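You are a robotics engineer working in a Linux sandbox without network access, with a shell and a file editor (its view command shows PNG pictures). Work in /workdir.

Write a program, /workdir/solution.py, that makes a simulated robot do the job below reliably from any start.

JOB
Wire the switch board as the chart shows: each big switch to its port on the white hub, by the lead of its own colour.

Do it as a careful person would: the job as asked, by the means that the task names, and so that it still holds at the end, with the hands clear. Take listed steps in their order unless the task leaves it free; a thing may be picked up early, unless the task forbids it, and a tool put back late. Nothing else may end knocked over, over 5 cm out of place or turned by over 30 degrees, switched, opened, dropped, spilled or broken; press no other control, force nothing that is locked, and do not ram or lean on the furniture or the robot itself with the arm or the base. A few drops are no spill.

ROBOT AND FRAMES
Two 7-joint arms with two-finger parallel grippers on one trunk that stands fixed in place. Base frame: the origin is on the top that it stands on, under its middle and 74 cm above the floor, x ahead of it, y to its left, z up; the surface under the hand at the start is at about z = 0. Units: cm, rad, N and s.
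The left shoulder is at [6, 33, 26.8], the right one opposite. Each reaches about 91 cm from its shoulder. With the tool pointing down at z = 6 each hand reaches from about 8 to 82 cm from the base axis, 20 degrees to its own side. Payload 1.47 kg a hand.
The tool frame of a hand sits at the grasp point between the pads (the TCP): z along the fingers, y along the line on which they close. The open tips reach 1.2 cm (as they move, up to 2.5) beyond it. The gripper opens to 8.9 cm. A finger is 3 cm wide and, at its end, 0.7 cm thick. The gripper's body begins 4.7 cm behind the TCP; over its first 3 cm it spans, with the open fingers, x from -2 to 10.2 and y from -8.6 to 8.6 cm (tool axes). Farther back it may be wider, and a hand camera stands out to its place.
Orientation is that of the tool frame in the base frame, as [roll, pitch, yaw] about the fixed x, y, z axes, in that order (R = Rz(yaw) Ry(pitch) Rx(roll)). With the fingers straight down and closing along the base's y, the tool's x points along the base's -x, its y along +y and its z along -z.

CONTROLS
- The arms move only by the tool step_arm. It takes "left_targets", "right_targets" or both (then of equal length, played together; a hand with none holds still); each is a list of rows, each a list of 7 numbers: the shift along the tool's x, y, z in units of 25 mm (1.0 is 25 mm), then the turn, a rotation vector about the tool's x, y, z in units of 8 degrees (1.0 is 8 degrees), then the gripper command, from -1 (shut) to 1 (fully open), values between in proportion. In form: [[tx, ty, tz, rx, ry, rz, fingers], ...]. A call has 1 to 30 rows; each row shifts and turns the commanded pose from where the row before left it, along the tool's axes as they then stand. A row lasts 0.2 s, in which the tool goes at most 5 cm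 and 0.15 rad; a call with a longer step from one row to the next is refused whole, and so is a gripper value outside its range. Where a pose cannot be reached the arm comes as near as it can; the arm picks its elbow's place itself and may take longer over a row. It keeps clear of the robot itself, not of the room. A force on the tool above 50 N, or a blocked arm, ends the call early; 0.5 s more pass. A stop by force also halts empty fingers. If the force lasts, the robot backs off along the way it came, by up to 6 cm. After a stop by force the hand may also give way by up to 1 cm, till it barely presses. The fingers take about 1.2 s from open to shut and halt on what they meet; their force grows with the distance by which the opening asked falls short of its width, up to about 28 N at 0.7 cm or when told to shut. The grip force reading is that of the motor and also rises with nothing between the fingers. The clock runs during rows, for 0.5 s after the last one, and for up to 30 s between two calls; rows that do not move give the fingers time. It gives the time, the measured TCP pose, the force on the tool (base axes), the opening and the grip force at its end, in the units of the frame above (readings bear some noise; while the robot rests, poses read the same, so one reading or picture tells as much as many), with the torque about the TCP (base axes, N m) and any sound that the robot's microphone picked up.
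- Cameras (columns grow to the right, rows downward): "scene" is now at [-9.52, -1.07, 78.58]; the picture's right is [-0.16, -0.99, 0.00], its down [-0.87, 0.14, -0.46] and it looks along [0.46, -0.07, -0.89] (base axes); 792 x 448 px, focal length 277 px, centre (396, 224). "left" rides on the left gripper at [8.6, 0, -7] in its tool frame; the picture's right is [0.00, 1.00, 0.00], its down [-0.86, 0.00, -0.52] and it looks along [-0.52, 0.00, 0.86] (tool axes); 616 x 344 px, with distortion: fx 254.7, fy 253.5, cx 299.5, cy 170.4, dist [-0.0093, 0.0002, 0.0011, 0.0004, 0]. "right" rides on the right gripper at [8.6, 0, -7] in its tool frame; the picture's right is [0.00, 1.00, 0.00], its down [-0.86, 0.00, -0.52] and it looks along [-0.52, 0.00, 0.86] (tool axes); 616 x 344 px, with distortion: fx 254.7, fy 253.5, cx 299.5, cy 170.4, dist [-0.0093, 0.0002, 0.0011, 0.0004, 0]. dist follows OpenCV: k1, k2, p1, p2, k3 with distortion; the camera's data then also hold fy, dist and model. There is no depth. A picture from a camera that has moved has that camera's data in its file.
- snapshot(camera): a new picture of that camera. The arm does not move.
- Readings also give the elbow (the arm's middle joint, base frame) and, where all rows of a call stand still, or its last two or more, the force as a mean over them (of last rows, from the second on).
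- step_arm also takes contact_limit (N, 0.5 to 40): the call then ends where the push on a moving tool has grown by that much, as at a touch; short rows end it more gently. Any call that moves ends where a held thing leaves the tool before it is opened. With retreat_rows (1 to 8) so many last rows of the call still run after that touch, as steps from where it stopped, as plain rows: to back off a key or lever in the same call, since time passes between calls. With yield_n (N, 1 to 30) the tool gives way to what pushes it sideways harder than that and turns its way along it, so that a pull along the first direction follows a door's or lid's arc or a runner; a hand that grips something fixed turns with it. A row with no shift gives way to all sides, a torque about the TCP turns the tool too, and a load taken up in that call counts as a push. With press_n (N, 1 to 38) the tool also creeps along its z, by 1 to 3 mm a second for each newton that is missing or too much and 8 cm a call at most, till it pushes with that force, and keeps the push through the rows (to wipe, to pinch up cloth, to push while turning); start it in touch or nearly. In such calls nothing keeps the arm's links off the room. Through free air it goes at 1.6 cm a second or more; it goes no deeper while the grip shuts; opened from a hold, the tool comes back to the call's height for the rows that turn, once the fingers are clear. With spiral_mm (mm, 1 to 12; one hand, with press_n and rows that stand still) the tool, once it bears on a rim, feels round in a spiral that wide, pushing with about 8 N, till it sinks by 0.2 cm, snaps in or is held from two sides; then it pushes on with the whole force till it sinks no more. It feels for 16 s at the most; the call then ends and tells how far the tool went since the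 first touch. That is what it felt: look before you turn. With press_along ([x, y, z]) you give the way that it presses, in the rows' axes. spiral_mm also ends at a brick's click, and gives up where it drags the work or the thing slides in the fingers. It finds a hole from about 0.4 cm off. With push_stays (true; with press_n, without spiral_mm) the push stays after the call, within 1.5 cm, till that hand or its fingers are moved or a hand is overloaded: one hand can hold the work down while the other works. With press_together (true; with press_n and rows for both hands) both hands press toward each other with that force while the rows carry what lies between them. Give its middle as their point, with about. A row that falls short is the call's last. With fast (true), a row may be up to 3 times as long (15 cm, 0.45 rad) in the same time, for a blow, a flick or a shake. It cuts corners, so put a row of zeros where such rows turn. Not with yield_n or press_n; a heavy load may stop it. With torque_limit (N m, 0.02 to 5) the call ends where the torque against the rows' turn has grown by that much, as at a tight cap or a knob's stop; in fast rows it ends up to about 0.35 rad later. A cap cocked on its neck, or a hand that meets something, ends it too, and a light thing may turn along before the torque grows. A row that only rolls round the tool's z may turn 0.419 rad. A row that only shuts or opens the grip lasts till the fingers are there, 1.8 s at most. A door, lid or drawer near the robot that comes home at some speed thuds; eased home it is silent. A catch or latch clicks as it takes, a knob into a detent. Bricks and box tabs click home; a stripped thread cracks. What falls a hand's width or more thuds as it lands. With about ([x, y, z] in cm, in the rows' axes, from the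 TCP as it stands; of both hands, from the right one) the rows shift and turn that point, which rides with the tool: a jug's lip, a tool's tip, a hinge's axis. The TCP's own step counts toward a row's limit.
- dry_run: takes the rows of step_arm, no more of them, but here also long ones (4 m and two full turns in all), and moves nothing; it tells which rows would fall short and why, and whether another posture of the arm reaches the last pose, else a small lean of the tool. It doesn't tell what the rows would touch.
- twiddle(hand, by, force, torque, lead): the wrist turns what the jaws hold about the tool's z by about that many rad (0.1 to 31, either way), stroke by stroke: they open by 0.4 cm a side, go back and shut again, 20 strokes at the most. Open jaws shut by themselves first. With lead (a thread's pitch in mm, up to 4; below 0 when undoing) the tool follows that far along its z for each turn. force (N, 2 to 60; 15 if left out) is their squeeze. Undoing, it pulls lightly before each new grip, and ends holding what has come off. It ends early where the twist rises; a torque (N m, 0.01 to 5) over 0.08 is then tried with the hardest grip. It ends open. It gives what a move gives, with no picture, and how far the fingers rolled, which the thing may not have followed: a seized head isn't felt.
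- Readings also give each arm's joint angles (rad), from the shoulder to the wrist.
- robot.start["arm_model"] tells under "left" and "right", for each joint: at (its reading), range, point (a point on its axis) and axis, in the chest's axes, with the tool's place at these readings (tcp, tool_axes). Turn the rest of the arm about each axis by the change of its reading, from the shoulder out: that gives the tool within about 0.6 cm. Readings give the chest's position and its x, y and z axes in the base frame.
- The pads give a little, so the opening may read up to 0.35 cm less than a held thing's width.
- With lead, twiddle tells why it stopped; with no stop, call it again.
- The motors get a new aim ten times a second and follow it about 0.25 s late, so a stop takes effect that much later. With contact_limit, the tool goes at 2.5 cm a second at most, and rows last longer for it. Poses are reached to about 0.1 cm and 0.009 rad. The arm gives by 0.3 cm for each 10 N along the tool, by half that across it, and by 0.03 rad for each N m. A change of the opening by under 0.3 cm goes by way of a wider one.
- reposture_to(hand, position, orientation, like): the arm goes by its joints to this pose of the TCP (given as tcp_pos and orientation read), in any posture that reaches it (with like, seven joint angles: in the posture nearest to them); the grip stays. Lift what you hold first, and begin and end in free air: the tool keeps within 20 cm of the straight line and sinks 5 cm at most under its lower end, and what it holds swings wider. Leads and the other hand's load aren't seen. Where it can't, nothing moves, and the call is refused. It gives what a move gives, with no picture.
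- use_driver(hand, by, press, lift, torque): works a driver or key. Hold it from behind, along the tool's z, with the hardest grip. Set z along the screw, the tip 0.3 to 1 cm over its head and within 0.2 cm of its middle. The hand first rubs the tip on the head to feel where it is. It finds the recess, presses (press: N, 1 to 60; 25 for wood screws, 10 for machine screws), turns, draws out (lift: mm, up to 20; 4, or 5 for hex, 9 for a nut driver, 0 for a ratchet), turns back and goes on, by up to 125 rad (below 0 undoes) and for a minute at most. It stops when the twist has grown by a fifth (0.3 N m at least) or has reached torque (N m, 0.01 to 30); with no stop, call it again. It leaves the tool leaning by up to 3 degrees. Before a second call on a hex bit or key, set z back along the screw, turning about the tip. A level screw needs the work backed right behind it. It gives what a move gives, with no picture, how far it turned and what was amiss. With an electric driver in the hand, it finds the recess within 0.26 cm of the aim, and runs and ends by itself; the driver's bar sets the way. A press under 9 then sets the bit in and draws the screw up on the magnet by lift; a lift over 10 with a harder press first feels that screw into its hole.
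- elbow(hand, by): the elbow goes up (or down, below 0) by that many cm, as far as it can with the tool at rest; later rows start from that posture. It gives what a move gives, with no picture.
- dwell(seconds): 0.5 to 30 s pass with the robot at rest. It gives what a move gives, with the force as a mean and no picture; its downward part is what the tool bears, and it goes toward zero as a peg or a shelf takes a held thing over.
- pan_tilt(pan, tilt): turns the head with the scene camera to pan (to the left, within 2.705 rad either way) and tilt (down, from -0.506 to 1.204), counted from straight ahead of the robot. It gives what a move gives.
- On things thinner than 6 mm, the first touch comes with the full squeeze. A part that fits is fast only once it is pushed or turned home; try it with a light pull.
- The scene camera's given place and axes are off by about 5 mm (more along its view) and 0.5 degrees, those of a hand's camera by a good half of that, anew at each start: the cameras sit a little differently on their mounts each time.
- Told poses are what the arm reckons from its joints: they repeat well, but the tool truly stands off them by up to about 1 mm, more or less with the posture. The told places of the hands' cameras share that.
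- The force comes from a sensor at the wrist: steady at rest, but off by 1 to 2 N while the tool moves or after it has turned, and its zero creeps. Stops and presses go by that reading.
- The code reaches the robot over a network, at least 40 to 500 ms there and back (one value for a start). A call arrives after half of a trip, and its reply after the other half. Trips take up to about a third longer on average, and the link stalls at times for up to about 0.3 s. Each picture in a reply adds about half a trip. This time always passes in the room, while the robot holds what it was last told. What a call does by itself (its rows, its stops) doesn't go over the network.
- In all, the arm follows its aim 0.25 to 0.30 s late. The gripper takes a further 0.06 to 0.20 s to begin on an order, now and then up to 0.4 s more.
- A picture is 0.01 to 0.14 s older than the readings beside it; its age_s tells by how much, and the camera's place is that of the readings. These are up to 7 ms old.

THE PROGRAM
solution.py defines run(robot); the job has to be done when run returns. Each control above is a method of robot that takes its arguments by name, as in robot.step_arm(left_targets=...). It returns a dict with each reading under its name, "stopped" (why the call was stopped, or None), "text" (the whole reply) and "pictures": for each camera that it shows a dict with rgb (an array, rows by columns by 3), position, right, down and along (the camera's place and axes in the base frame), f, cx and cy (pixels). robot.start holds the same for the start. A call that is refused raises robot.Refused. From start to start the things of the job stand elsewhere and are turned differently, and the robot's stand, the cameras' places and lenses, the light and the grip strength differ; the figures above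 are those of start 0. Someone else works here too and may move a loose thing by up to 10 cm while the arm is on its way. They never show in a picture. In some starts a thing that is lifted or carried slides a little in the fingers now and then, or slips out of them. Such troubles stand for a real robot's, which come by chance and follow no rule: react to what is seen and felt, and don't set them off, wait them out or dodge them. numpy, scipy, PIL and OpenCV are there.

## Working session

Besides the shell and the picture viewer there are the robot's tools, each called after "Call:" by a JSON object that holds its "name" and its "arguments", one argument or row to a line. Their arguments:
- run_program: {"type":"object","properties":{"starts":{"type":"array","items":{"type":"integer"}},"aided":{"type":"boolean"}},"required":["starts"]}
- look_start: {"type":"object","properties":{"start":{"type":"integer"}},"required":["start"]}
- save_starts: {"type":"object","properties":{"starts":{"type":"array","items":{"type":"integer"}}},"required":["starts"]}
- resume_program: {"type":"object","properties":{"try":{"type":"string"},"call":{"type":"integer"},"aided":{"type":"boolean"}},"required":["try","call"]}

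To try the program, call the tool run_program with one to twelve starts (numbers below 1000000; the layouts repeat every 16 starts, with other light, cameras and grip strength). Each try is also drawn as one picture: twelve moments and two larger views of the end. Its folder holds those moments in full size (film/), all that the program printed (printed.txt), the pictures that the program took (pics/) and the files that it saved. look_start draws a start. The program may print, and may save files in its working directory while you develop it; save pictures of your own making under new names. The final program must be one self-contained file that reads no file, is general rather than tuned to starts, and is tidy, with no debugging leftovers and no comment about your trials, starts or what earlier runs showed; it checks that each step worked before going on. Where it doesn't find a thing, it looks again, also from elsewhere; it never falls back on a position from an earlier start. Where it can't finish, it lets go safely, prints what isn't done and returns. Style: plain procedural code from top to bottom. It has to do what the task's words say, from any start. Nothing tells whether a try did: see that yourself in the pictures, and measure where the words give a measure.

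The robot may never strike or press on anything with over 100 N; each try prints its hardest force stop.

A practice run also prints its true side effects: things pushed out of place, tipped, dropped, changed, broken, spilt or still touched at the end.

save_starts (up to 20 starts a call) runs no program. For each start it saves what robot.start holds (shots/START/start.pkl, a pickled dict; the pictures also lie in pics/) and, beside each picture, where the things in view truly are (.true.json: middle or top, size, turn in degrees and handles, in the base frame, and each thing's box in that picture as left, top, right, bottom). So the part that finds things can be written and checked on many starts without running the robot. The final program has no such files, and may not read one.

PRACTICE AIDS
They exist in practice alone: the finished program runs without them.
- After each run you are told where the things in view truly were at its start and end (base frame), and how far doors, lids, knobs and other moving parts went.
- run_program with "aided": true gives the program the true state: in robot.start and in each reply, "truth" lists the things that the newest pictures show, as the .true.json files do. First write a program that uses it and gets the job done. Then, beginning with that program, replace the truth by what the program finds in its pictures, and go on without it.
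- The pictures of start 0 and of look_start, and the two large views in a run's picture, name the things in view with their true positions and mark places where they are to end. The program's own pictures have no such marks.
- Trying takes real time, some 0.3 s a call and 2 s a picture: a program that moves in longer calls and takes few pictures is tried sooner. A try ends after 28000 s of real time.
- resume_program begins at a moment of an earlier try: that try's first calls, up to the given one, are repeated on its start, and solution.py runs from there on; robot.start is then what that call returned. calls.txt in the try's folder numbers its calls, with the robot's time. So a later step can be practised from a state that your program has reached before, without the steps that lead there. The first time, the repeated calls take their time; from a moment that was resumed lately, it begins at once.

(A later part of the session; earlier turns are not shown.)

Call:
{"name": "run_program", "arguments": {
  "starts": [144,145,146,147,148,149,150,151]
}}

```text
start 144: the program ran to its end; ended at 711 s after 390 calls; force stops 0; side effects: none; picture: runs/045_start144/film.png
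truly, at the start (base frame, cm): yellow lead middle [24.0, 17.6, 0.3]; yellow plug middle [34.1, 25.5, 0.6], turned 121.0 degrees; yellow plug middle [35.3, 20.1, 0.6], turned 119.0 degrees; red lead middle [24.5, 10.5, 0.4]; red plug middle [37.2, 12.8, 0.6], turned 93.0 degrees; red plug middle [35.6, 8.0, 0.6], turned 95.0 degrees; orange lead middle [28.7, 3.3, 0.3]; orange plug middle [40.5, 2.1, 0.6], turned 70.0 degrees; orange plug middle [39.5, -3.2, 0.6], turned 68.0 degrees; green lead middle [27.2, -13.6, 0.4]; green plug middle [38.8, -10.2, 0.6], turned 97.0 degrees; green plug middle [39.4, -15.5, 0.6], turned 91.0 degrees; blue lead middle [29.2, -20.0, 0.3]; blue plug middle [41.4, -19.5, 0.6], turned 82.0 degrees; blue plug middle [40.5, -24.9, 0.6], turned 79.0 degrees; switch board middle [50.8, -0.1, 3.1], turned -89.0 degrees
truly, at the end (base frame, cm): yellow lead middle [37.5, 6.2, 2.5]; yellow plug middle [45.5, 17.4, 3.3], turned 91.0 degrees; yellow plug middle [45.7, -6.1, 3.3], turned 90.0 degrees; red lead middle [38.4, 9.0, 2.1]; red plug middle [45.4, 24.4, 3.3], turned 91.0 degrees; red plug middle [45.7, -0.1, 3.3], turned 91.0 degrees; orange lead middle [37.1, -10.3, 1.4]; orange plug middle [45.7, -3.1, 3.3], turned 90.0 degrees; orange plug middle [45.9, -24.6, 3.3], turned 90.0 degrees; green lead middle [36.3, -1.5, 1.6]; green plug middle [45.6, 10.4, 3.3], turned 91.0 degrees; green plug middle [45.8, -9.1, 3.3], turned 91.0 degrees; blue lead middle [34.9, -7.4, 1.5]; blue plug middle [45.6, 2.9, 3.3], turned 91.0 degrees; blue plug middle [45.8, -17.1, 3.3], turned 90.0 degrees; switch board middle [50.8, -0.1, 3.1], turned -89.0 degrees

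start 145: the program ran to its end; ended at 1163 s after 584 calls; force stops 0; side effects: none; picture: runs/045_start145/film.png
truly, at the start (base frame, cm): yellow lead middle [11.1, 19.3, 0.3]; yellow plug middle [23.5, 23.7, 0.6], turned 106.0 degrees; yellow plug middle [22.2, 18.4, 0.6], turned 109.0 degrees; red lead middle [18.1, 12.9, 0.3]; red plug middle [29.9, 14.5, 0.6], turned 86.0 degrees; red plug middle [30.1, 9.2, 0.6], turned 87.0 degrees; orange lead middle [17.1, -2.0, 0.3]; orange plug middle [28.1, 3.4, 0.6], turned 103.0 degrees; orange plug middle [29.3, -1.9, 0.6], turned 103.0 degrees; green lead middle [18.6, -11.1, 0.6]; green plug middle [30.2, -9.2, 0.6], turned 92.0 degrees; green plug middle [30.4, -14.7, 0.6], turned 92.0 degrees; blue lead middle [6.8, -14.9, 0.3]; blue plug middle [18.0, -9.9, 0.6], turned 102.0 degrees; blue plug middle [19.1, -15.3, 0.6], turned 101.0 degrees; wiring chart middle [53.9, 1.0, 14.0], turned -90.0 degrees
truly, at the end (base frame, cm): yellow lead middle [26.4, 7.0, 2.0]; yellow plug middle [36.0, -5.1, 3.3], turned 90.0 degrees; yellow plug middle [36.1, 18.4, 3.3], turned -90.0 degrees; red lead middle [26.1, 13.1, 1.4]; red plug middle [36.1, 25.4, 3.3], turned 90.0 degrees; red plug middle [36.0, 0.9, 3.3], turned 90.0 degrees; orange lead middle [27.0, -9.1, 2.3]; orange plug middle [36.0, -2.1, 3.3], turned 89.0 degrees; orange plug middle [35.9, -23.6, 3.3], turned 89.0 degrees; green lead middle [26.5, -1.6, 1.8]; green plug middle [36.1, 11.4, 3.3], turned 90.0 degrees; green plug middle [36.0, -8.1, 3.3], turned 90.0 degrees; blue lead middle [25.2, -6.5, 1.8]; blue plug middle [36.0, 3.9, 3.3], turned 90.0 degrees; blue plug middle [36.0, -16.1, 3.3], turned 90.0 degrees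; switch board middle [41.1, 0.9, 3.1], turned -90.0 degrees

start 146: the program ran to its end; ended at 729 s after 358 calls; force stops 0; side effects: none; picture: runs/045_start146/film.png
truly, at the start (base frame, cm): yellow lead middle [18.8, 17.3, 0.4]; yellow plug middle [27.7, 25.0, 0.6], turned 116.0 degrees; yellow plug middle [30.8, 21.1, 0.6], turned 117.0 degrees; red lead middle [20.2, 13.8, 0.3]; red plug middle [32.7, 15.3, 0.6], turned 86.0 degrees; red plug middle [31.6, 9.9, 0.6], turned 85.0 degrees; orange lead middle [20.5, 0.9, 0.3]; orange plug middle [31.7, 6.3, 0.6], turned 105.0 degrees; orange plug middle [32.5, 0.9, 0.6], turned 97.0 degrees; green lead middle [22.4, -8.0, 0.3]; green plug middle [34.2, -4.4, 0.6], turned 94.0 degrees; green plug middle [34.3, -9.8, 0.6], turned 88.0 degrees; blue lead middle [16.5, -22.6, 0.3]; blue plug middle [28.2, -18.9, 0.6], turned 95.0 degrees; blue plug middle [28.6, -24.4, 0.6], turned 95.0 degrees; wiring chart middle [59.0, -0.9, 14.0], turned -92.0 degrees
truly, at the end (base frame, cm): yellow lead middle [29.9, 10.6, 1.7]; yellow plug middle [39.8, 21.7, 3.3], turned 91.0 degrees; yellow plug middle [40.0, -1.7, 3.3], turned 90.0 degrees; red lead middle [30.1, 15.1, 1.6]; red plug middle [39.8, 28.7, 3.3], turned 91.0 degrees; red plug middle [39.9, 4.2, 3.3], turned 91.0 degrees; orange lead middle [30.9, -6.1, 1.7]; orange plug middle [39.9, 1.3, 3.3], turned 90.0 degrees; orange plug middle [40.1, -20.2, 3.3], turned 90.0 degrees; green lead middle [30.3, 2.7, 1.6]; green plug middle [39.9, 14.7, 3.3], turned 91.0 degrees; green plug middle [40.0, -4.8, 3.3], turned 91.0 degrees; blue lead middle [29.1, -2.5, 1.7]; blue plug middle [39.9, 7.2, 3.3], turned 91.0 degrees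; blue plug middle [40.0, -12.8, 3.3], turned 91.0 degrees; switch board middle [45.0, 4.3, 3.1], turned -90.0 degrees

start 147: the program ran to its end; ended at 631 s after 351 calls; force stops 0; side effects: none; picture: runs/045_start147/film.png
truly, at the start (base frame, cm): yellow lead middle [22.3, 24.1, 0.3]; yellow plug middle [33.1, 29.9, 0.6], turned 105.0 degrees; yellow plug middle [34.5, 24.5, 0.6], turned 105.0 degrees; red lead middle [23.4, 10.0, 0.3]; red plug middle [35.2, 13.4, 0.6], turned 94.0 degrees; red plug middle [35.5, 8.0, 0.6], turned 94.0 degrees; orange lead middle [22.6, -1.6, 0.3]; orange plug middle [34.6, 1.2, 0.6], turned 91.0 degrees; orange plug middle [34.6, -4.3, 0.6], turned 91.0 degrees; green lead middle [21.9, -10.0, 0.4]; green plug middle [34.3, -7.5, 0.6], turned 88.0 degrees; green plug middle [33.4, -12.9, 0.6], turned 84.0 degrees; blue lead middle [19.2, -16.9, 0.4]; blue plug middle [31.4, -18.3, 0.6], turned 72.0 degrees; blue plug middle [29.6, -23.4, 0.6], turned 70.0 degrees; switch board middle [45.3, 1.3, 3.1], turned -91.0 degrees
truly, at the end (base frame, cm): yellow lead middle [30.0, 7.1, 1.7]; yellow plug middle [40.6, 19.0, 3.3], turned 89.0 degrees; yellow plug middle [40.1, -4.5, 3.3], turned 89.0 degrees; red lead middle [30.7, 13.4, 1.4]; red plug middle [40.8, 26.0, 3.3], turned 89.0 degrees; red plug middle [40.2, 1.5, 3.3], turned 89.0 degrees; orange lead middle [30.2, -9.5, 1.8]; orange plug middle [40.2, -1.5, 3.3], turned 88.0 degrees; orange plug middle [39.7, -23.0, 3.3], turned 88.0 degrees; green lead middle [30.7, -0.6, 1.9]; green plug middle [40.5, 11.9, 3.3], turned 89.0 degrees; green plug middle [40.0, -7.6, 3.3], turned 90.0 degrees; blue lead middle [29.4, -6.2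, 1.6]; blue plug middle [40.3, 4.5, 3.3], turned 89.0 degrees; blue plug middle [39.8, -15.5, 3.3], turned 89.0 degrees; switch board middle [45.3, 1.4, 3.1], turned -91.0 degrees

start 148: the program ran to its end; ended at 747 s after 408 calls; force stops 0; side effects: none; picture: runs/045_start148/film.png
truly, at the start (base frame, cm): yellow lead middle [26.0, 19.4, 0.3]; yellow plug middle [33.9, 28.8, 0.6], turned 127.0 degrees; yellow plug middle [37.2, 24.4, 0.6], turned 127.0 degrees; red lead middle [23.6, 10.2, 0.3]; red plug middle [33.4, 18.2, 0.6], turned 117.0 degrees; red plug middle [35.0, 13.4, 0.6], turned 122.0 degrees; orange lead middle [24.9, 6.3, 0.3]; orange plug middle [37.0, 8.7, 0.6], turned 89.0 degrees; orange plug middle [36.6, 3.3, 0.6], turned 86.0 degrees; green lead middle [23.6, -11.0, 0.3]; green plug middle [34.0, -4.5, 0.6], turned 110.0 degrees; green plug middle [35.8, -9.7, 0.6], turned 110.0 degrees; blue lead middle [22.2, -19.4, 0.3]; blue plug middle [34.1, -17.1, 0.6], turned 93.0 degrees; blue plug middle [34.2, -22.7, 0.6], turned 84.0 degrees; switch board middle [46.0, 6.0, 3.1], turned -90.0 degrees
truly, at the end (base frame, cm): yellow lead middle [30.9, 12.3, 1.7]; yellow plug middle [40.9, 23.5, 3.3], turned 90.0 degrees; yellow plug middle [40.9, 0.0, 3.3], turned 90.0 degrees; red lead middle [31.9, 15.8, 1.6]; red plug middle [40.9, 30.5, 3.3], turned 91.0 degrees; red plug middle [40.9, 6.0, 3.3], turned 91.0 degrees; orange lead middle [31.1, -5.0, 1.7]; orange plug middle [40.9, 3.0, 3.3], turned 89.0 degrees; orange plug middle [40.9, -18.5, 3.3], turned 90.0 degrees; green lead middle [31.9, 3.7, 2.0]; green plug middle [40.9, 16.5, 3.3], turned 90.0 degrees; green plug middle [40.9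, -3.0, 3.3], turned 91.0 degrees; blue lead middle [30.1, -1.2, 1.6]; blue plug middle [40.9, 9.0, 3.3], turned 90.0 degrees; blue plug middle [40.9, -11.0, 3.3], turned 90.0 degrees; switch board middle [46.0, 6.0, 3.1], turned -90.0 degrees

start 149: the program ran to its end; ended at 756 s after 392 calls; force stops 0; side effects: none; picture: runs/045_start149/film.png
truly, at the start (base frame, cm): yellow lead middle [17.2, 20.8, 0.3]; yellow plug middle [28.0, 26.6, 0.6], turned 105.0 degrees; yellow plug middle [29.4, 21.2, 0.6], turned 105.0 degrees; red lead middle [19.8, 5.0, 0.3]; red plug middle [29.6, 12.5, 0.6], turned 113.0 degrees; red plug middle [31.8, 7.5, 0.6], turned 113.0 degrees; orange lead middle [22.3, -0.3, 0.3]; orange plug middle [34.4, 2.1, 0.6], turned 97.0 degrees; orange plug middle [34.1, -3.1, 0.6], turned 88.0 degrees; green lead middle [20.1, -9.8, 0.3]; green plug middle [31.8, -6.2, 0.6], turned 94.0 degrees; green plug middle [32.3, -11.7, 0.6], turned 94.0 degrees; blue lead middle [14.5, -16.5, 0.3]; blue plug middle [26.8, -16.6, 0.6], turned 75.0 degrees; blue plug middle [25.4, -21.9, 0.6], turned 76.0 degrees; wiring chart middle [60.1, 2.2, 14.0], turned -90.0 degrees
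truly, at the end (base frame, cm): yellow lead middle [29.8, 5.2, 1.8]; yellow plug middle [40.3, 17.1, 3.3], turned 89.0 degrees; yellow plug middle [39.9, -6.3, 3.3], turned 89.0 degrees; red lead middle [33.1, 9.1, 2.2]; red plug middle [40.0, -0.3, 3.3], turned 89.0 degrees; red plug middle [40.4, 24.1, 3.3], turned 90.0 degrees; orange lead middle [32.3, -9.3, 2.0]; orange plug middle [40.0, -3.3, 3.3], turned 88.0 degrees; orange plug middle [39.7, -24.8, 3.3], turned 88.0 degrees; green lead middle [29.3, 0.3, 1.1]; green plug middle [40.2, 10.2, 3.3], turned 89.0 degrees; green plug middle [39.9, -9.4, 3.3], turned 89.0 degrees; blue lead middle [29.0, -7.2, 1.7]; blue plug middle [40.1, 2.7, 3.3], turned 89.0 degrees; blue plug middle [39.8, -17.3, 3.3], turned 89.0 degrees; switch board middle [45.1, -0.4, 3.1], turned -91.0 degrees

start 150: the program ran to its end; ended at 1681 s after 817 calls; force stops 0; side effects: none; picture: runs/045_start150/film.png
truly, at the start (base frame, cm): yellow lead middle [26.1, 26.6, 0.3]; yellow plug middle [35.3, 33.7, 0.6], turned 117.0 degrees; yellow plug middle [36.6, 32.8, 0.6], turned 129.0 degrees; red lead middle [20.4, 15.2, 0.5]; red plug middle [30.5, 21.0, 0.6], turned -64.0 degrees; red plug middle [32.3, 15.2, 0.6], turned -88.0 degrees; orange lead middle [27.0, 10.5, 0.3]; orange plug middle [39.3, 13.0, 0.6], turned 84.0 degrees; orange plug middle [38.3, 7.1, 0.6], turned 95.0 degrees; green lead middle [25.5, 2.0, 0.3]; green plug middle [37.5, 0.1, 0.6], turned 63.0 degrees; green plug middle [35.8, -5.0, 0.6], turned 67.0 degrees; blue lead middle [23.9, -16.1, 0.3]; blue plug middle [34.8, -10.3, 0.6], turned 105.0 degrees; blue plug middle [36.2, -15.6, 0.6], turned 105.0 degrees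; switch board middle [49.9, 12.4, 3.1], turned -91.0 degrees
truly, at the end (base frame, cm): yellow lead middle [37.7, 17.6, 2.6]; yellow plug middle [45.1, 29.9, 3.3], turned 90.0 degrees; yellow plug middle [44.8, 6.5, 3.3], turned 89.0 degrees; red lead middle [38.4, 22.0, 2.7]; red plug middle [45.2, 37.0, 3.3], turned -91.0 degrees; red plug middle [44.8, 12.4, 3.3], turned 90.0 degrees; orange lead middle [36.9, 2.3, 1.7]; orange plug middle [44.7, 9.5, 3.3], turned 88.0 degrees; orange plug middle [44.5, -12.0, 3.3], turned 89.0 degrees; green lead middle [34.3, 12.4, 1.4]; green plug middle [45.0, 23.0, 3.3], turned 89.0 degrees; green plug middle [44.7, 3.5, 3.3], turned 89.0 degrees; blue lead middle [33.9, 5.8, 1.7]; blue plug middle [44.9, 15.5, 3.3], turned 89.0 degrees; blue plug middle [44.6, -4.5, 3.3], turned 89.0 degrees; switch board middle [50.0, 12.4, 3.1], turned -91.0 degrees

start 151: the program ran to its end; ended at 688 s after 389 calls; force stops 0; side effects: none; picture: runs/045_start151/film.png
truly, at the start (base frame, cm): yellow lead middle [27.6, 29.8, 0.3]; yellow plug middle [39.5, 32.6, 0.6], turned 90.0 degrees; yellow plug middle [39.5, 27.1, 0.6], turned 90.0 degrees; red lead middle [23.0, 17.3, 0.3]; red plug middle [35.2, 16.6, 0.6], turned 74.0 degrees; red plug middle [33.7, 11.4, 0.6], turned 74.0 degrees; orange lead middle [29.0, 7.4, 0.3]; orange plug middle [41.3, 8.0, 0.6], turned 80.0 degrees; orange plug middle [40.3, 2.6, 0.6], turned 80.0 degrees; green lead middle [25.0, -4.8, 0.3]; green plug middle [36.8, -1.3, 0.6], turned 94.0 degrees; green plug middle [37.2, -6.8, 0.6], turned 94.0 degrees; blue lead middle [24.1, -15.2, 0.3]; blue plug middle [36.3, -14.4, 0.6], turned 81.0 degrees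; blue plug middle [35.5, -19.8, 0.6], turned 81.0 degrees; switch board middle [50.1, 8.5, 3.1], turned -90.0 degrees
truly, at the end (base frame, cm): yellow lead middle [35.1, 14.8, 1.9]; yellow plug middle [45.0, 25.8, 3.3], turned 90.0 degrees; yellow plug middle [45.2, 2.3, 3.3], turned 90.0 degrees; red lead middle [35.7, 18.8, 1.4]; red plug middle [44.9, 32.8, 3.3], turned 91.0 degrees; red plug middle [45.1, 8.3, 3.3], turned 90.0 degrees; orange lead middle [35.6, -2.6, 1.7]; orange plug middle [45.1, 5.3, 3.3], turned 90.0 degrees; orange plug middle [45.3, -16.2, 3.3], turned 90.0 degrees; green lead middle [35.8, 5.7, 1.8]; green plug middle [45.0, 18.8, 3.3], turned 91.0 degrees; green plug middle [45.2, -0.7, 3.3], turned 91.0 degrees; blue lead middle [34.3, 1.3, 1.7]; blue plug middle [45.1, 11.3, 3.3], turned 91.0 degrees; blue plug middle [45.3, -8.7, 3.3], turned 90.0 degrees; switch board middle [50.2, 8.4, 3.1], turned -90.0 degrees
```

```bash
cd /workdir; ls; cmp solution.py solution_045.py && echo same; wc -l solution.py; python -c "import ast;ast.parse(open('solution.py').read())"
```

```text
dev
mk.sh
pics
runs
shots
solution.py
solution_025.py
solution_036.py
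solution_045.py
src
src_006
src_014
src_020
src_022
src_025
src_033
src_036
start0
v
same
1241 solution.py
```

Call:
{"name": "run_program", "arguments": {
  "starts": [152,153,154,155,156,157,158,159]
}}

```text
start 152: the program ran to its end; ended at 738 s after 385 calls; force stops 0; side effects: none; picture: runs/046_start152/film.png
truly, at the start (base frame, cm): yellow lead middle [25.0, 22.8, 0.3]; yellow plug middle [36.3, 27.6, 0.6], turned 100.0 degrees; yellow plug middle [37.2, 22.1, 0.6], turned 100.0 degrees; red lead middle [25.3, 10.3, 0.3]; red plug middle [34.9, 17.9, 0.6], turned 115.0 degrees; red plug middle [37.3, 12.9, 0.6], turned 115.0 degrees; orange lead middle [23.2, 1.3, 0.3]; orange plug middle [35.4, 2.9, 0.6], turned 84.0 degrees; orange plug middle [34.8, -2.6, 0.6], turned 84.0 degrees; green lead middle [24.4, -8.0, 0.3]; green plug middle [36.6, -7.0, 0.6], turned 81.0 degrees; green plug middle [35.8, -12.5, 0.6], turned 81.0 degrees; blue lead middle [19.8, -22.7, 0.3]; blue plug middle [31.7, -19.7, 0.6], turned 91.0 degrees; blue plug middle [31.8, -25.2, 0.6], turned 91.0 degrees; wiring chart middle [59.4, 1.7, 14.0], turned -91.0 degrees
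truly, at the end (base frame, cm): yellow lead middle [31.0, 7.7, 1.9]; yellow plug middle [40.9, 18.5, 3.3], turned 90.0 degrees; yellow plug middle [40.9, -5.0, 3.3], turned 90.0 degrees; red lead middle [31.3, 11.9, 1.5]; red plug middle [40.9, 25.5, 3.3], turned 90.0 degrees; red plug middle [40.9, 1.0, 3.3], turned 90.0 degrees; orange lead middle [32.0, -9.2, 1.7]; orange plug middle [40.9, -1.9, 3.3], turned 89.0 degrees; orange plug middle [40.9, -23.5, 3.3], turned 89.0 degrees; green lead middle [31.2, -0.3, 1.6]; green plug middle [40.9, 11.5, 3.3], turned 91.0 degrees; green plug middle [40.9, -8.0, 3.3], turned 91.0 degrees; blue lead middle [30.0, -6.0, 1.7]; blue plug middle [40.9, 4.0, 3.3], turned 90.0 degrees; blue plug middle [40.9, -16.0, 3.3], turned 90.0 degrees; switch board middle [46.0, 1.0, 3.1], turned -90.0 degrees

start 153: the program ran to its end; ended at 768 s after 427 calls; force stops 0; side effects: none; picture: runs/046_start153/film.png
truly, at the start (base frame, cm): yellow lead middle [21.0, 14.3, 0.3]; yellow plug middle [32.7, 18.1, 0.6], turned 95.0 degrees; yellow plug middle [33.1, 12.6, 0.6], turned 95.0 degrees; red lead middle [30.2, 18.2, 0.3]; red plug middle [42.5, 19.2, 0.6], turned 81.0 degrees; red plug middle [41.6, 13.7, 0.6], turned 81.0 degrees; orange lead middle [27.1, 1.7, 0.3]; orange plug middle [39.2, 4.0, 0.6], turned 88.0 degrees; orange plug middle [39.0, -1.5, 0.6], turned 88.0 degrees; green lead middle [25.9, -16.7, 0.3]; green plug middle [36.0, -9.6, 0.6], turned 112.0 degrees; green plug middle [38.0, -14.7, 0.6], turned 112.0 degrees; blue lead middle [30.5, -30.8, 0.7]; blue plug middle [40.3, -24.2, 0.6], turned 116.0 degrees; blue plug middle [42.7, -29.2, 0.6], turned 116.0 degrees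; ball top middle [39.6, -36.5, 2.7], turned 90.0 degrees
truly, at the end (base frame, cm): yellow lead middle [35.7, 6.4, 1.5]; yellow plug middle [45.9, 18.5, 3.3], turned 90.0 degrees; yellow plug middle [46.0, -5.0, 3.3], turned 90.0 degrees; red lead middle [35.9, 13.3, 1.6]; red plug middle [45.9, 25.5, 3.3], turned 90.0 degrees; red plug middle [46.0, 1.0, 3.3], turned 90.0 degrees; orange lead middle [35.4, -12.3, 1.4]; orange plug middle [46.0, -2.0, 3.3], turned 90.0 degrees; orange plug middle [46.1, -23.5, 3.3], turned 90.0 degrees; green lead middle [35.2, 1.5, 1.3]; green plug middle [46.0, 11.5, 3.3], turned 90.0 degrees; green plug middle [46.0, -8.0, 3.3], turned 90.0 degrees; blue lead middle [35.0, -5.6, 1.8]; blue plug middle [46.0, 4.0, 3.3], turned 90.0 degrees; blue plug middle [46.1, -16.0, 3.3], turned 90.0 degrees; switch board middle [51.1, 1.0, 3.1], turned -90.0 degrees

start 154: the program ran to its end; ended at 802 s after 392 calls; force stops 0; side effects: none; picture: runs/046_start154/film.png
truly, at the start (base frame, cm): yellow lead middle [22.8, 22.3, 0.3]; yellow plug middle [33.8, 27.7, 0.6], turned 103.0 degrees; yellow plug middle [35.1, 22.4, 0.6], turned 103.0 degrees; red lead middle [22.6, 12.8, 0.3]; red plug middle [34.8, 14.2, 0.6], turned 84.0 degrees; red plug middle [34.1, 8.8, 0.6], turned 84.0 degrees; orange lead middle [20.3, 1.2, 0.3]; orange plug middle [31.9, 5.3, 0.6], turned 96.0 degrees; orange plug middle [32.5, -0.2, 0.6], turned 96.0 degrees; green lead middle [23.0, -6.2, 0.3]; green plug middle [35.3, -5.4, 0.6], turned 81.0 degrees; green plug middle [34.4, -10.8, 0.6], turned 81.0 degrees; blue lead middle [22.1, -16.6, 0.3]; blue plug middle [34.3, -18.4, 0.6], turned 69.0 degrees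; blue plug middle [32.3, -23.5, 0.6], turned 69.0 degrees; switch board middle [45.6, 2.2, 3.1], turned -90.0 degrees
truly, at the end (base frame, cm): yellow lead middle [30.7, 8.9, 1.8]; yellow plug middle [40.4, 19.7, 3.3], turned 90.0 degrees; yellow plug middle [40.6, -3.8, 3.3], turned 90.0 degrees; red lead middle [30.5, 13.3, 1.6]; red plug middle [40.4, 26.7, 3.3], turned 91.0 degrees; red plug middle [40.6, 2.2, 3.3], turned 90.0 degrees; orange lead middle [31.9, -8.0, 1.8]; orange plug middle [40.6, -0.8, 3.3], turned 90.0 degrees; orange plug middle [40.7, -22.3, 3.3], turned 90.0 degrees; green lead middle [31.0, 0.8, 1.6]; green plug middle [40.5, 12.7, 3.3], turned 91.0 degrees; green plug middle [40.6, -6.8, 3.3], turned 91.0 degrees; blue lead middle [29.7, -4.7, 1.8]; blue plug middle [40.5, 5.2, 3.3], turned 91.0 degrees; blue plug middle [40.7, -14.8, 3.3], turned 90.0 degrees; switch board middle [45.7, 2.2, 3.1], turned -90.0 degrees

start 155: the program ran to its end; ended at 608 s after 352 calls; force stops 0; side effects: none; picture: runs/046_start155/film.png
truly, at the start (base frame, cm): yellow lead middle [17.6, 22.0, 0.3]; yellow plug middle [28.9, 26.9, 0.6], turned 100.0 degrees; yellow plug middle [29.9, 21.5, 0.6], turned 100.0 degrees; red lead middle [19.5, 13.7, 0.3]; red plug middle [31.7, 14.6, 0.6], turned 81.0 degrees; red plug middle [30.9, 9.1, 0.6], turned 81.0 degrees; orange lead middle [24.5, -4.1, 0.3]; orange plug middle [33.1, 4.7, 0.6], turned 123.0 degrees; orange plug middle [36.0, 0.0, 0.6], turned 123.0 degrees; green lead middle [21.4, -15.6, 0.4]; green plug middle [31.5, -8.5, 0.6], turned 112.0 degrees; green plug middle [33.4, -13.4, 0.6], turned 113.0 degrees; blue lead middle [22.0, -18.1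, 0.3]; blue plug middle [34.4, -18.5, 0.6], turned 77.0 degrees; blue plug middle [32.8, -23.7, 0.6], turned 79.0 degrees; switch board middle [45.1, -0.2, 3.1], turned -90.0 degrees
truly, at the end (base frame, cm): yellow lead middle [29.7, 5.2, 1.7]; yellow plug middle [40.0, 17.3, 3.3], turned 90.0 degrees; yellow plug middle [40.0, -6.2, 3.3], turned 90.0 degrees; red lead middle [29.9, 12.0, 1.6]; red plug middle [40.0, 24.3, 3.3], turned 90.0 degrees; red plug middle [40.0, -0.2, 3.3], turned 90.0 degrees; orange lead middle [30.7, -10.7, 1.8]; orange plug middle [40.0, -3.2, 3.3], turned 90.0 degrees; orange plug middle [40.0, -24.7, 3.3], turned 89.0 degrees; green lead middle [30.8, -0.9, 1.6]; green plug middle [40.0, 10.3, 3.3], turned 91.0 degrees; green plug middle [40.0, -9.2, 3.3], turned 90.0 degrees; blue lead middle [29.4, -7.5, 1.9]; blue plug middle [40.0, 2.8, 3.3], turned 90.0 degrees; blue plug middle [40.0, -17.2, 3.3], turned 90.0 degrees; switch board middle [45.1, -0.2, 3.1], turned -90.0 degrees

start 156: the program ran to its end; ended at 741 s after 403 calls; force stops 0; side effects: none; picture: runs/046_start156/film.png
truly, at the start (base frame, cm): yellow lead middle [25.6, 23.6, 0.3]; yellow plug middle [37.9, 23.6, 0.6], turned 77.0 degrees; yellow plug middle [36.7, 18.3, 0.6], turned 77.0 degrees; red lead middle [23.4, 9.8, 0.3]; red plug middle [35.1, 13.5, 0.6], turned 94.0 degrees; red plug middle [35.5, 8.0, 0.6], turned 94.0 degrees; orange lead middle [25.8, 2.4, 0.3]; orange plug middle [38.0, 3.5, 0.6], turned 82.0 degrees; orange plug middle [37.3, -2.0, 0.6], turned 82.0 degrees; green lead middle [24.7, -6.9, 0.3]; green plug middle [36.9, -8.5, 0.6], turned 69.0 degrees; green plug middle [35.0, -13.7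, 0.6], turned 69.0 degrees; blue lead middle [28.5, -24.5, 0.3]; blue plug middle [39.5, -18.9, 0.6], turned 104.0 degrees; blue plug middle [40.8, -24.2, 0.6], turned 104.0 degrees; switch board middle [50.1, -0.4, 3.1], turned -91.0 degrees
truly, at the end (base frame, cm): yellow lead middle [35.3, 6.5, 1.9]; yellow plug middle [45.4, 17.2, 3.3], turned 89.0 degrees; yellow plug middle [44.9, -6.3, 3.3], turned 88.0 degrees; red lead middle [35.6, 10.9, 1.5]; red plug middle [45.6, 24.2, 3.3], turned 89.0 degrees; red plug middle [45.0, -0.3, 3.3], turned 89.0 degrees; orange lead middle [36.7, -9.5, 2.0]; orange plug middle [44.9, -3.2, 3.3], turned 88.0 degrees; orange plug middle [44.4, -24.8, 3.3], turned 88.0 degrees; green lead middle [35.6, -0.3, 1.8]; green plug middle [45.3, 10.2, 3.3], turned 89.0 degrees; green plug middle [44.8, -9.3, 3.3], turned 89.0 degrees; blue lead middle [34.4, -8.4, 1.8]; blue plug middle [45.1, 2.7, 3.3], turned 89.0 degrees; blue plug middle [44.6, -17.3, 3.3], turned 89.0 degrees; switch board middle [50.1, -0.4, 3.1], turned -91.0 degrees

start 157: the program ran to its end; ended at 841 s after 421 calls; force stops 0; side effects: none; picture: runs/046_start157/film.png
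truly, at the start (base frame, cm): yellow lead middle [24.9, 17.7, 0.3]; yellow plug middle [35.0, 24.6, 0.6], turned 111.0 degrees; yellow plug middle [37.0, 19.4, 0.6], turned 111.0 degrees; red lead middle [18.1, 8.5, 0.3]; red plug middle [29.8, 12.7, 0.6], turned 98.0 degrees; red plug middle [30.0, 7.7, 0.6], turned 99.0 degrees; orange lead middle [21.6, 3.9, 0.3]; orange plug middle [34.5, 3.7, 0.6], turned 86.0 degrees; orange plug middle [32.2, -0.5, 0.6], turned 76.0 degrees; green lead middle [23.3, -4.8, 0.3]; green plug middle [35.1, -8.5, 0.6], turned 59.0 degrees; green plug middle [32.1, -13.2, 0.6], turned 58.0 degrees; blue lead middle [20.4, -19.7, 0.3]; blue plug middle [32.6, -21.1, 0.6], turned 71.0 degrees; blue plug middle [30.7, -26.3, 0.6], turned 71.0 degrees; wiring chart middle [59.8, -0.1, 14.0], turned -92.0 degrees
truly, at the end (base frame, cm): yellow lead middle [31.2, 8.2, 1.8]; yellow plug middle [40.9, 18.5, 3.3], turned 90.0 degrees; yellow plug middle [40.9, -5.0, 3.3], turned 90.0 degrees; red lead middle [32.4, 10.2, 1.6]; red plug middle [40.9, 25.5, 3.3], turned 91.0 degrees; red plug middle [40.9, 1.0, 3.3], turned 91.0 degrees; orange lead middle [31.1, -10.4, 1.4]; orange plug middle [40.9, -1.9, 3.3], turned 89.0 degrees; orange plug middle [40.9, -23.5, 3.3], turned 90.0 degrees; green lead middle [30.4, 0.8, 1.4]; green plug middle [40.9, 11.5, 3.3], turned 90.0 degrees; green plug middle [40.9, -8.0, 3.3], turned 90.0 degrees; blue lead middle [30.1, -5.9, 1.5]; blue plug middle [40.9, 4.0, 3.3], turned 90.0 degrees; blue plug middle [40.9, -16.0, 3.3], turned 90.0 degrees; switch board middle [46.0, 1.0, 3.1], turned -90.0 degrees

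start 158: the program ran to its end; ended at 769 s after 386 calls; force stops 0; side effects: none; picture: runs/046_start158/film.png
truly, at the start (base frame, cm): yellow lead middle [24.8, 23.5, 0.3]; yellow plug middle [36.2, 28.0, 0.6], turned 99.0 degrees; yellow plug middle [37.1, 22.6, 0.6], turned 99.0 degrees; red lead middle [19.6, 7.9, 0.3]; red plug middle [30.5, 13.5, 0.6], turned 104.0 degrees; red plug middle [31.9, 8.2, 0.6], turned 104.0 degrees; orange lead middle [22.2, -3.3, 0.3]; orange plug middle [33.0, 2.6, 0.6], turned 106.0 degrees; orange plug middle [34.5, -2.7, 0.6], turned 106.0 degrees; green lead middle [25.1, -13.2, 0.3]; green plug middle [35.4, -8.0, 0.6], turned 95.0 degrees; green plug middle [37.9, -13.1, 0.6], turned 103.0 degrees; blue lead middle [16.0, -15.7, 0.3]; blue plug middle [27.8, -11.8, 0.6], turned 99.0 degrees; blue plug middle [28.1, -17.1, 0.6], turned 97.0 degrees; wiring chart middle [59.1, 1.1, 14.0], turned -90.0 degrees
truly, at the end (base frame, cm): yellow lead middle [30.6, 6.9, 1.6]; yellow plug middle [40.9, 18.5, 3.3], turned 90.0 degrees; yellow plug middle [40.9, -5.0, 3.3], turned 90.0 degrees; red lead middle [32.4, 12.1, 1.6]; red plug middle [40.9, 25.5, 3.3], turned 90.0 degrees; red plug middle [40.9, 1.0, 3.3], turned 90.0 degrees; orange lead middle [30.6, -11.1, 1.6]; orange plug middle [40.9, -2.0, 3.3], turned 90.0 degrees; orange plug middle [40.9, -23.5, 3.3], turned 90.0 degrees; green lead middle [30.0, 1.5, 1.5]; green plug middle [40.9, 11.5, 3.3], turned 90.0 degrees; green plug middle [40.9, -8.0, 3.3], turned 90.0 degrees; blue lead middle [30.3, -7.5, 1.8]; blue plug middle [40.9, 4.0, 3.3], turned 91.0 degrees; blue plug middle [40.9, -16.0, 3.3], turned 90.0 degrees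; switch board middle [46.0, 1.0, 3.1], turned -90.0 degrees

start 159: the program ran to its end; ended at 624 s after 363 calls; force stops 0; side effects: none; picture: runs/046_start159/film.png
truly, at the start (base frame, cm): yellow lead middle [23.5, 28.3, 0.3]; yellow plug middle [35.8, 28.0, 0.6], turned 76.0 degrees; yellow plug middle [34.4, 22.7, 0.6], turned 76.0 degrees; red lead middle [20.6, 8.1, 0.3]; red plug middle [31.7, 13.3, 0.6], turned 102.0 degrees; red plug middle [32.8, 7.9, 0.6], turned 102.0 degrees; orange lead middle [21.2, 0.8, 0.3]; orange plug middle [33.2, 3.6, 0.6], turned 91.0 degrees; orange plug middle [33.2, -1.9, 0.6], turned 91.0 degrees; green lead middle [19.3, -14.9, 0.3]; green plug middle [29.3, -8.0, 0.6], turned 112.0 degrees; green plug middle [31.5, -13.0, 0.6], turned 107.0 degrees; blue lead middle [19.3, -20.2, 0.4]; blue plug middle [31.6, -19.6, 0.6], turned 85.0 degrees; blue plug middle [30.5, -24.8, 0.6], turned 78.0 degrees; switch board middle [45.5, -1.3, 3.1], turned -91.0 degrees
truly, at the end (base frame, cm): yellow lead middle [30.1, 4.5, 1.8]; yellow plug middle [40.7, 16.3, 3.3], turned 90.0 degrees; yellow plug middle [40.3, -7.2, 3.3], turned 89.0 degrees; red lead middle [30.6, 10.8, 1.5]; red plug middle [40.8, 23.3, 3.3], turned 89.0 degrees; red plug middle [40.4, -1.2, 3.3], turned 89.0 degrees; orange lead middle [29.6, -13.7, 1.6]; orange plug middle [40.3, -4.2, 3.3], turned 89.0 degrees; orange plug middle [40.0, -25.7, 3.3], turned 89.0 degrees; green lead middle [29.6, -0.5, 1.3]; green plug middle [40.6, 9.3, 3.3], turned 89.0 degrees; green plug middle [40.2, -10.2, 3.3], turned 89.0 degrees; blue lead middle [29.8, -9.3, 1.8]; blue plug middle [40.4, 1.8, 3.3], turned 89.0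 degrees; blue plug middle [40.1, -18.2, 3.3], turned 89.0 degrees; switch board middle [45.5, -1.3, 3.1], turned -91.0 degrees
```

```bash
cd /workdir; for s in 152 153 154 155 156 157 158 159; do echo "== $s"; cat runs/046_start$s/printed.txt; done; ls runs/046_start152 | head; sed -n 1,40p dev/flush.py; ls runs/046_start152/pics | head -30
```

```text
== 152
== 153
== 154
== 155
== 156
== 157
== 158
== 159
calls.txt
film
film.png
pics
printed.txt
solution.py
import sys,glob,re,json,numpy as np
sys.path.insert(0,'/workdir')
from PIL import Image
import solution as S
import pickle
st=pickle.load(open(glob.glob('/workdir/shots/*/start.pkl')[0],'rb'))
p0,A0=S.read_pose(st); v0=S.make_view(st['pictures']['right'])
OFF=(v0['at']-p0)@A0; ROT=A0.T@v0['axes']
def pics(d): return [p for _,p in sorted((int(re.search(r'(\d+)_right',p).group(1)),p) for p in glob.glob(d+'/pics/*right.png'))]
def load(job,p,gap):
    j=json.load(open(p[:-3]+'json')); j['rgb']=np.array(Image.open(p).convert('RGB'))
    v=S.make_view(j); A=v['axes']@ROT.T
    v.update(told=(v['at'],v['axes']),tool=(v['at']-A@OFF,A),gap=gap)
    if job['table'] is None: job['table']=S.table_colour(v,v['tool'][0]*S.LEVEL)
    return S.add_colours(S.mounted(v,job['mount']),job['table'])
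def setup(d):
    P=pics(d); job={'table':None,'mount':np.zeros(6)}
    j=json.load(open(d+'/pics/000_scene.json')); j['rgb']=np.array(Image.open(d+'/pics/000_scene.png').convert('RGB'))
    v=S.make_view(j); row=S.find_switch_row(S.add_colours(v,S.table_colour(v,25*S.heading(0))))
    job.update(sockets=row,yaw=S.row_yaw(row.values()))
    it=iter(P[1:]); S.look_at_board=lambda job,*a: load(job,next(it),8.88); S.go_home=lambda job:None
    assert S.measure_board(job,0); job['wiring']=dict(zip([*S.COLOURS,0,1,2,3,4],[*S.COLOURS,'blue','red','orange','yellow','green']))
    return job,P
def one(d):
    job,P=setup(d); out=[]; sc=[]
    for name,p in zip(sorted(job['wiring'],key=lambda n:-job['sockets'][n][1]),P[-10:]):
        home=S.seated_plug(job,name); v=load(job,p,2.3); f=S.find_seated_plug(v,job['wiring'][name],home); sc.append(0 if f is None else S.plug_score(v,job['wiring'][name],f)); f=home*np.nan if f is None else f
        out.append((home-f)[:3]@S.heading(job['yaw']))
    return d+' '+' '.join('%5.2f'%x for x in out)+'  min score %.2f'%min(sc)
if __name__=='__main__':
    for r in sys.argv[1:]:
        for d in sorted(glob.glob('runs/%03d_start*'%int(r))): print(one(d))
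000_left.json
000_left.png
000_right.json
000_right.png
000_scene.json
000_scene.png
007_right.json
007_right.png
009_right.json
009_right.png
011_right.json
011_right.png
014_right.json
014_right.png
019_right.json
019_right.png
021_right.json
021_right.png
024_right.json
024_right.png
026_right.json
026_right.png
034_right.json
034_right.png
040_right.json
040_right.png
042_right.json
042_right.png
056_right.json
056_right.png
```

View /workdir/runs/046_start153/film.png

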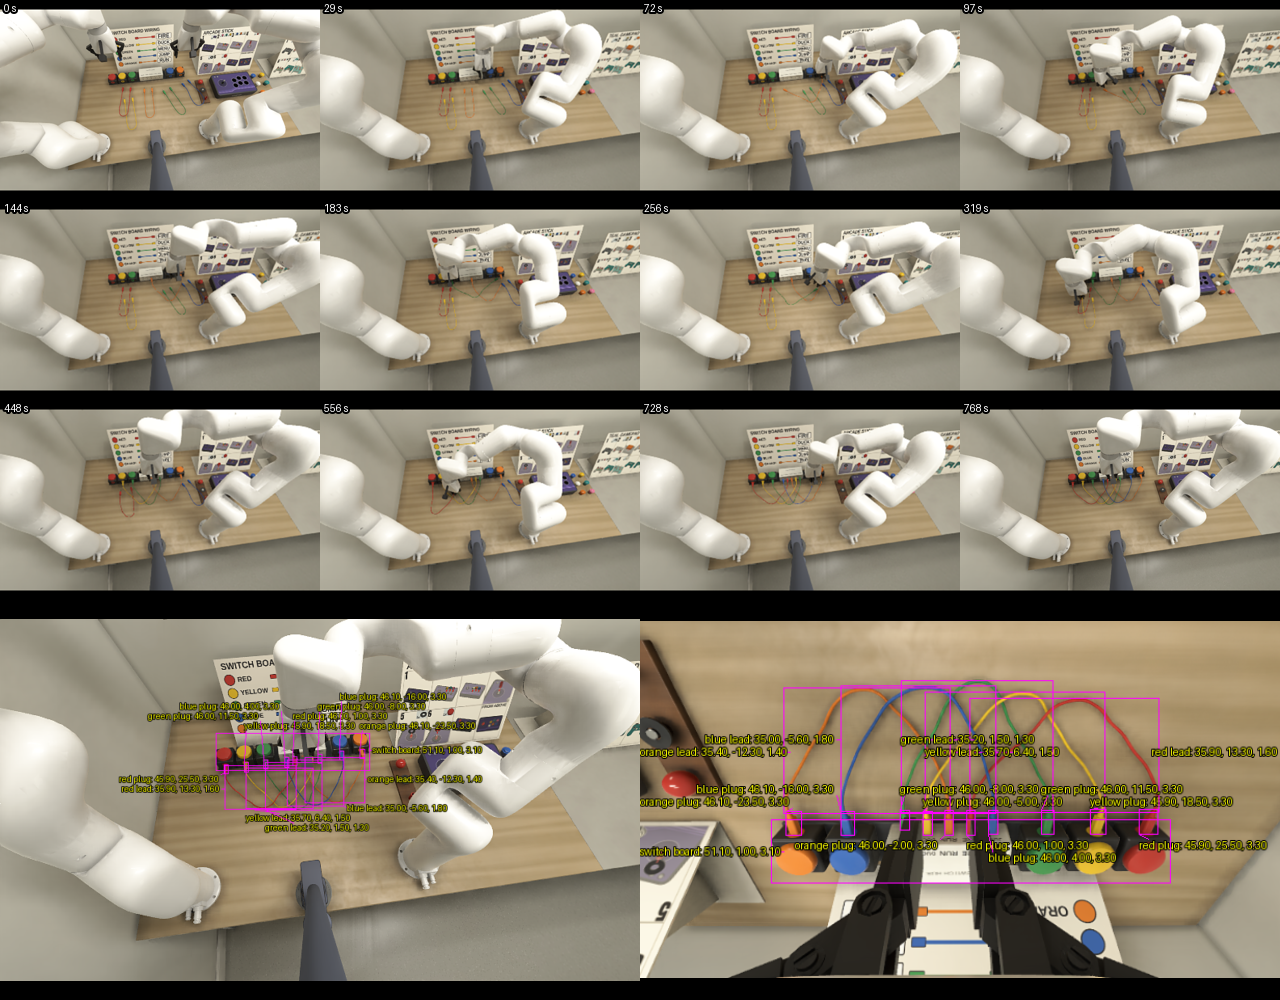

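```bash
cd /workdir; python dev/flush.py 46 2>&1 | tail -12
python - <<'E'
import glob,re
from PIL import Image, ImageDraw
W=Image.new('RGB',(616*3,344*3),'white')
for i,s in enumerate(range(152,160)):
    d=f'runs/046_start{s}'
    P=[p for _,p in sorted((int(re.search(r'(\d+)_right',p).group(1)),p) for p in glob.glob(d+'/pics/*right.png'))]
    im=Image.open(P[4]).convert('RGB').rotate(180)
    ImageDraw.Draw(im).text((4,4),str(s),fill='red')
    W.paste(im,(616*(i%3),344*(i//3)))
W.save('v/a.png')
E
```

```text
runs/046_start152 -0.06 -0.03  0.01 -0.00 -0.01  0.00  0.01  0.01  0.02 -0.01  min score 0.96
runs/046_start153 -0.09 -0.11 -0.08 -0.10 -0.19 -0.19 -0.17 -0.17 -0.21 -0.26  min score 0.94
runs/046_start154 -0.11 -0.06 -0.02 -0.02 -0.04 -0.03 -0.05  0.00 -0.02 -0.05  min score 0.95
runs/046_start155 -0.13 -0.11 -0.05 -0.05 -0.01 -0.02  0.00  0.02  0.00  0.01  min score 0.97
runs/046_start156 -0.09 -0.10 -0.05 -0.01 -0.02 -0.03 -0.02  0.02 -0.03 -0.11  min score 0.96
runs/046_start157 -0.08 -0.02 -0.01 -0.05 -0.05  0.00 -0.03 -0.00 -0.07 -0.07  min score 0.96
runs/046_start158 -0.11 -0.03 -0.00 -0.01  0.00 -0.00 -0.01  0.03 -0.00 -0.01  min score 0.95
runs/046_start159 -0.20 -0.13 -0.12 -0.02 -0.07 -0.05  0.01 -0.05  0.02  0.01  min score 0.94
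```

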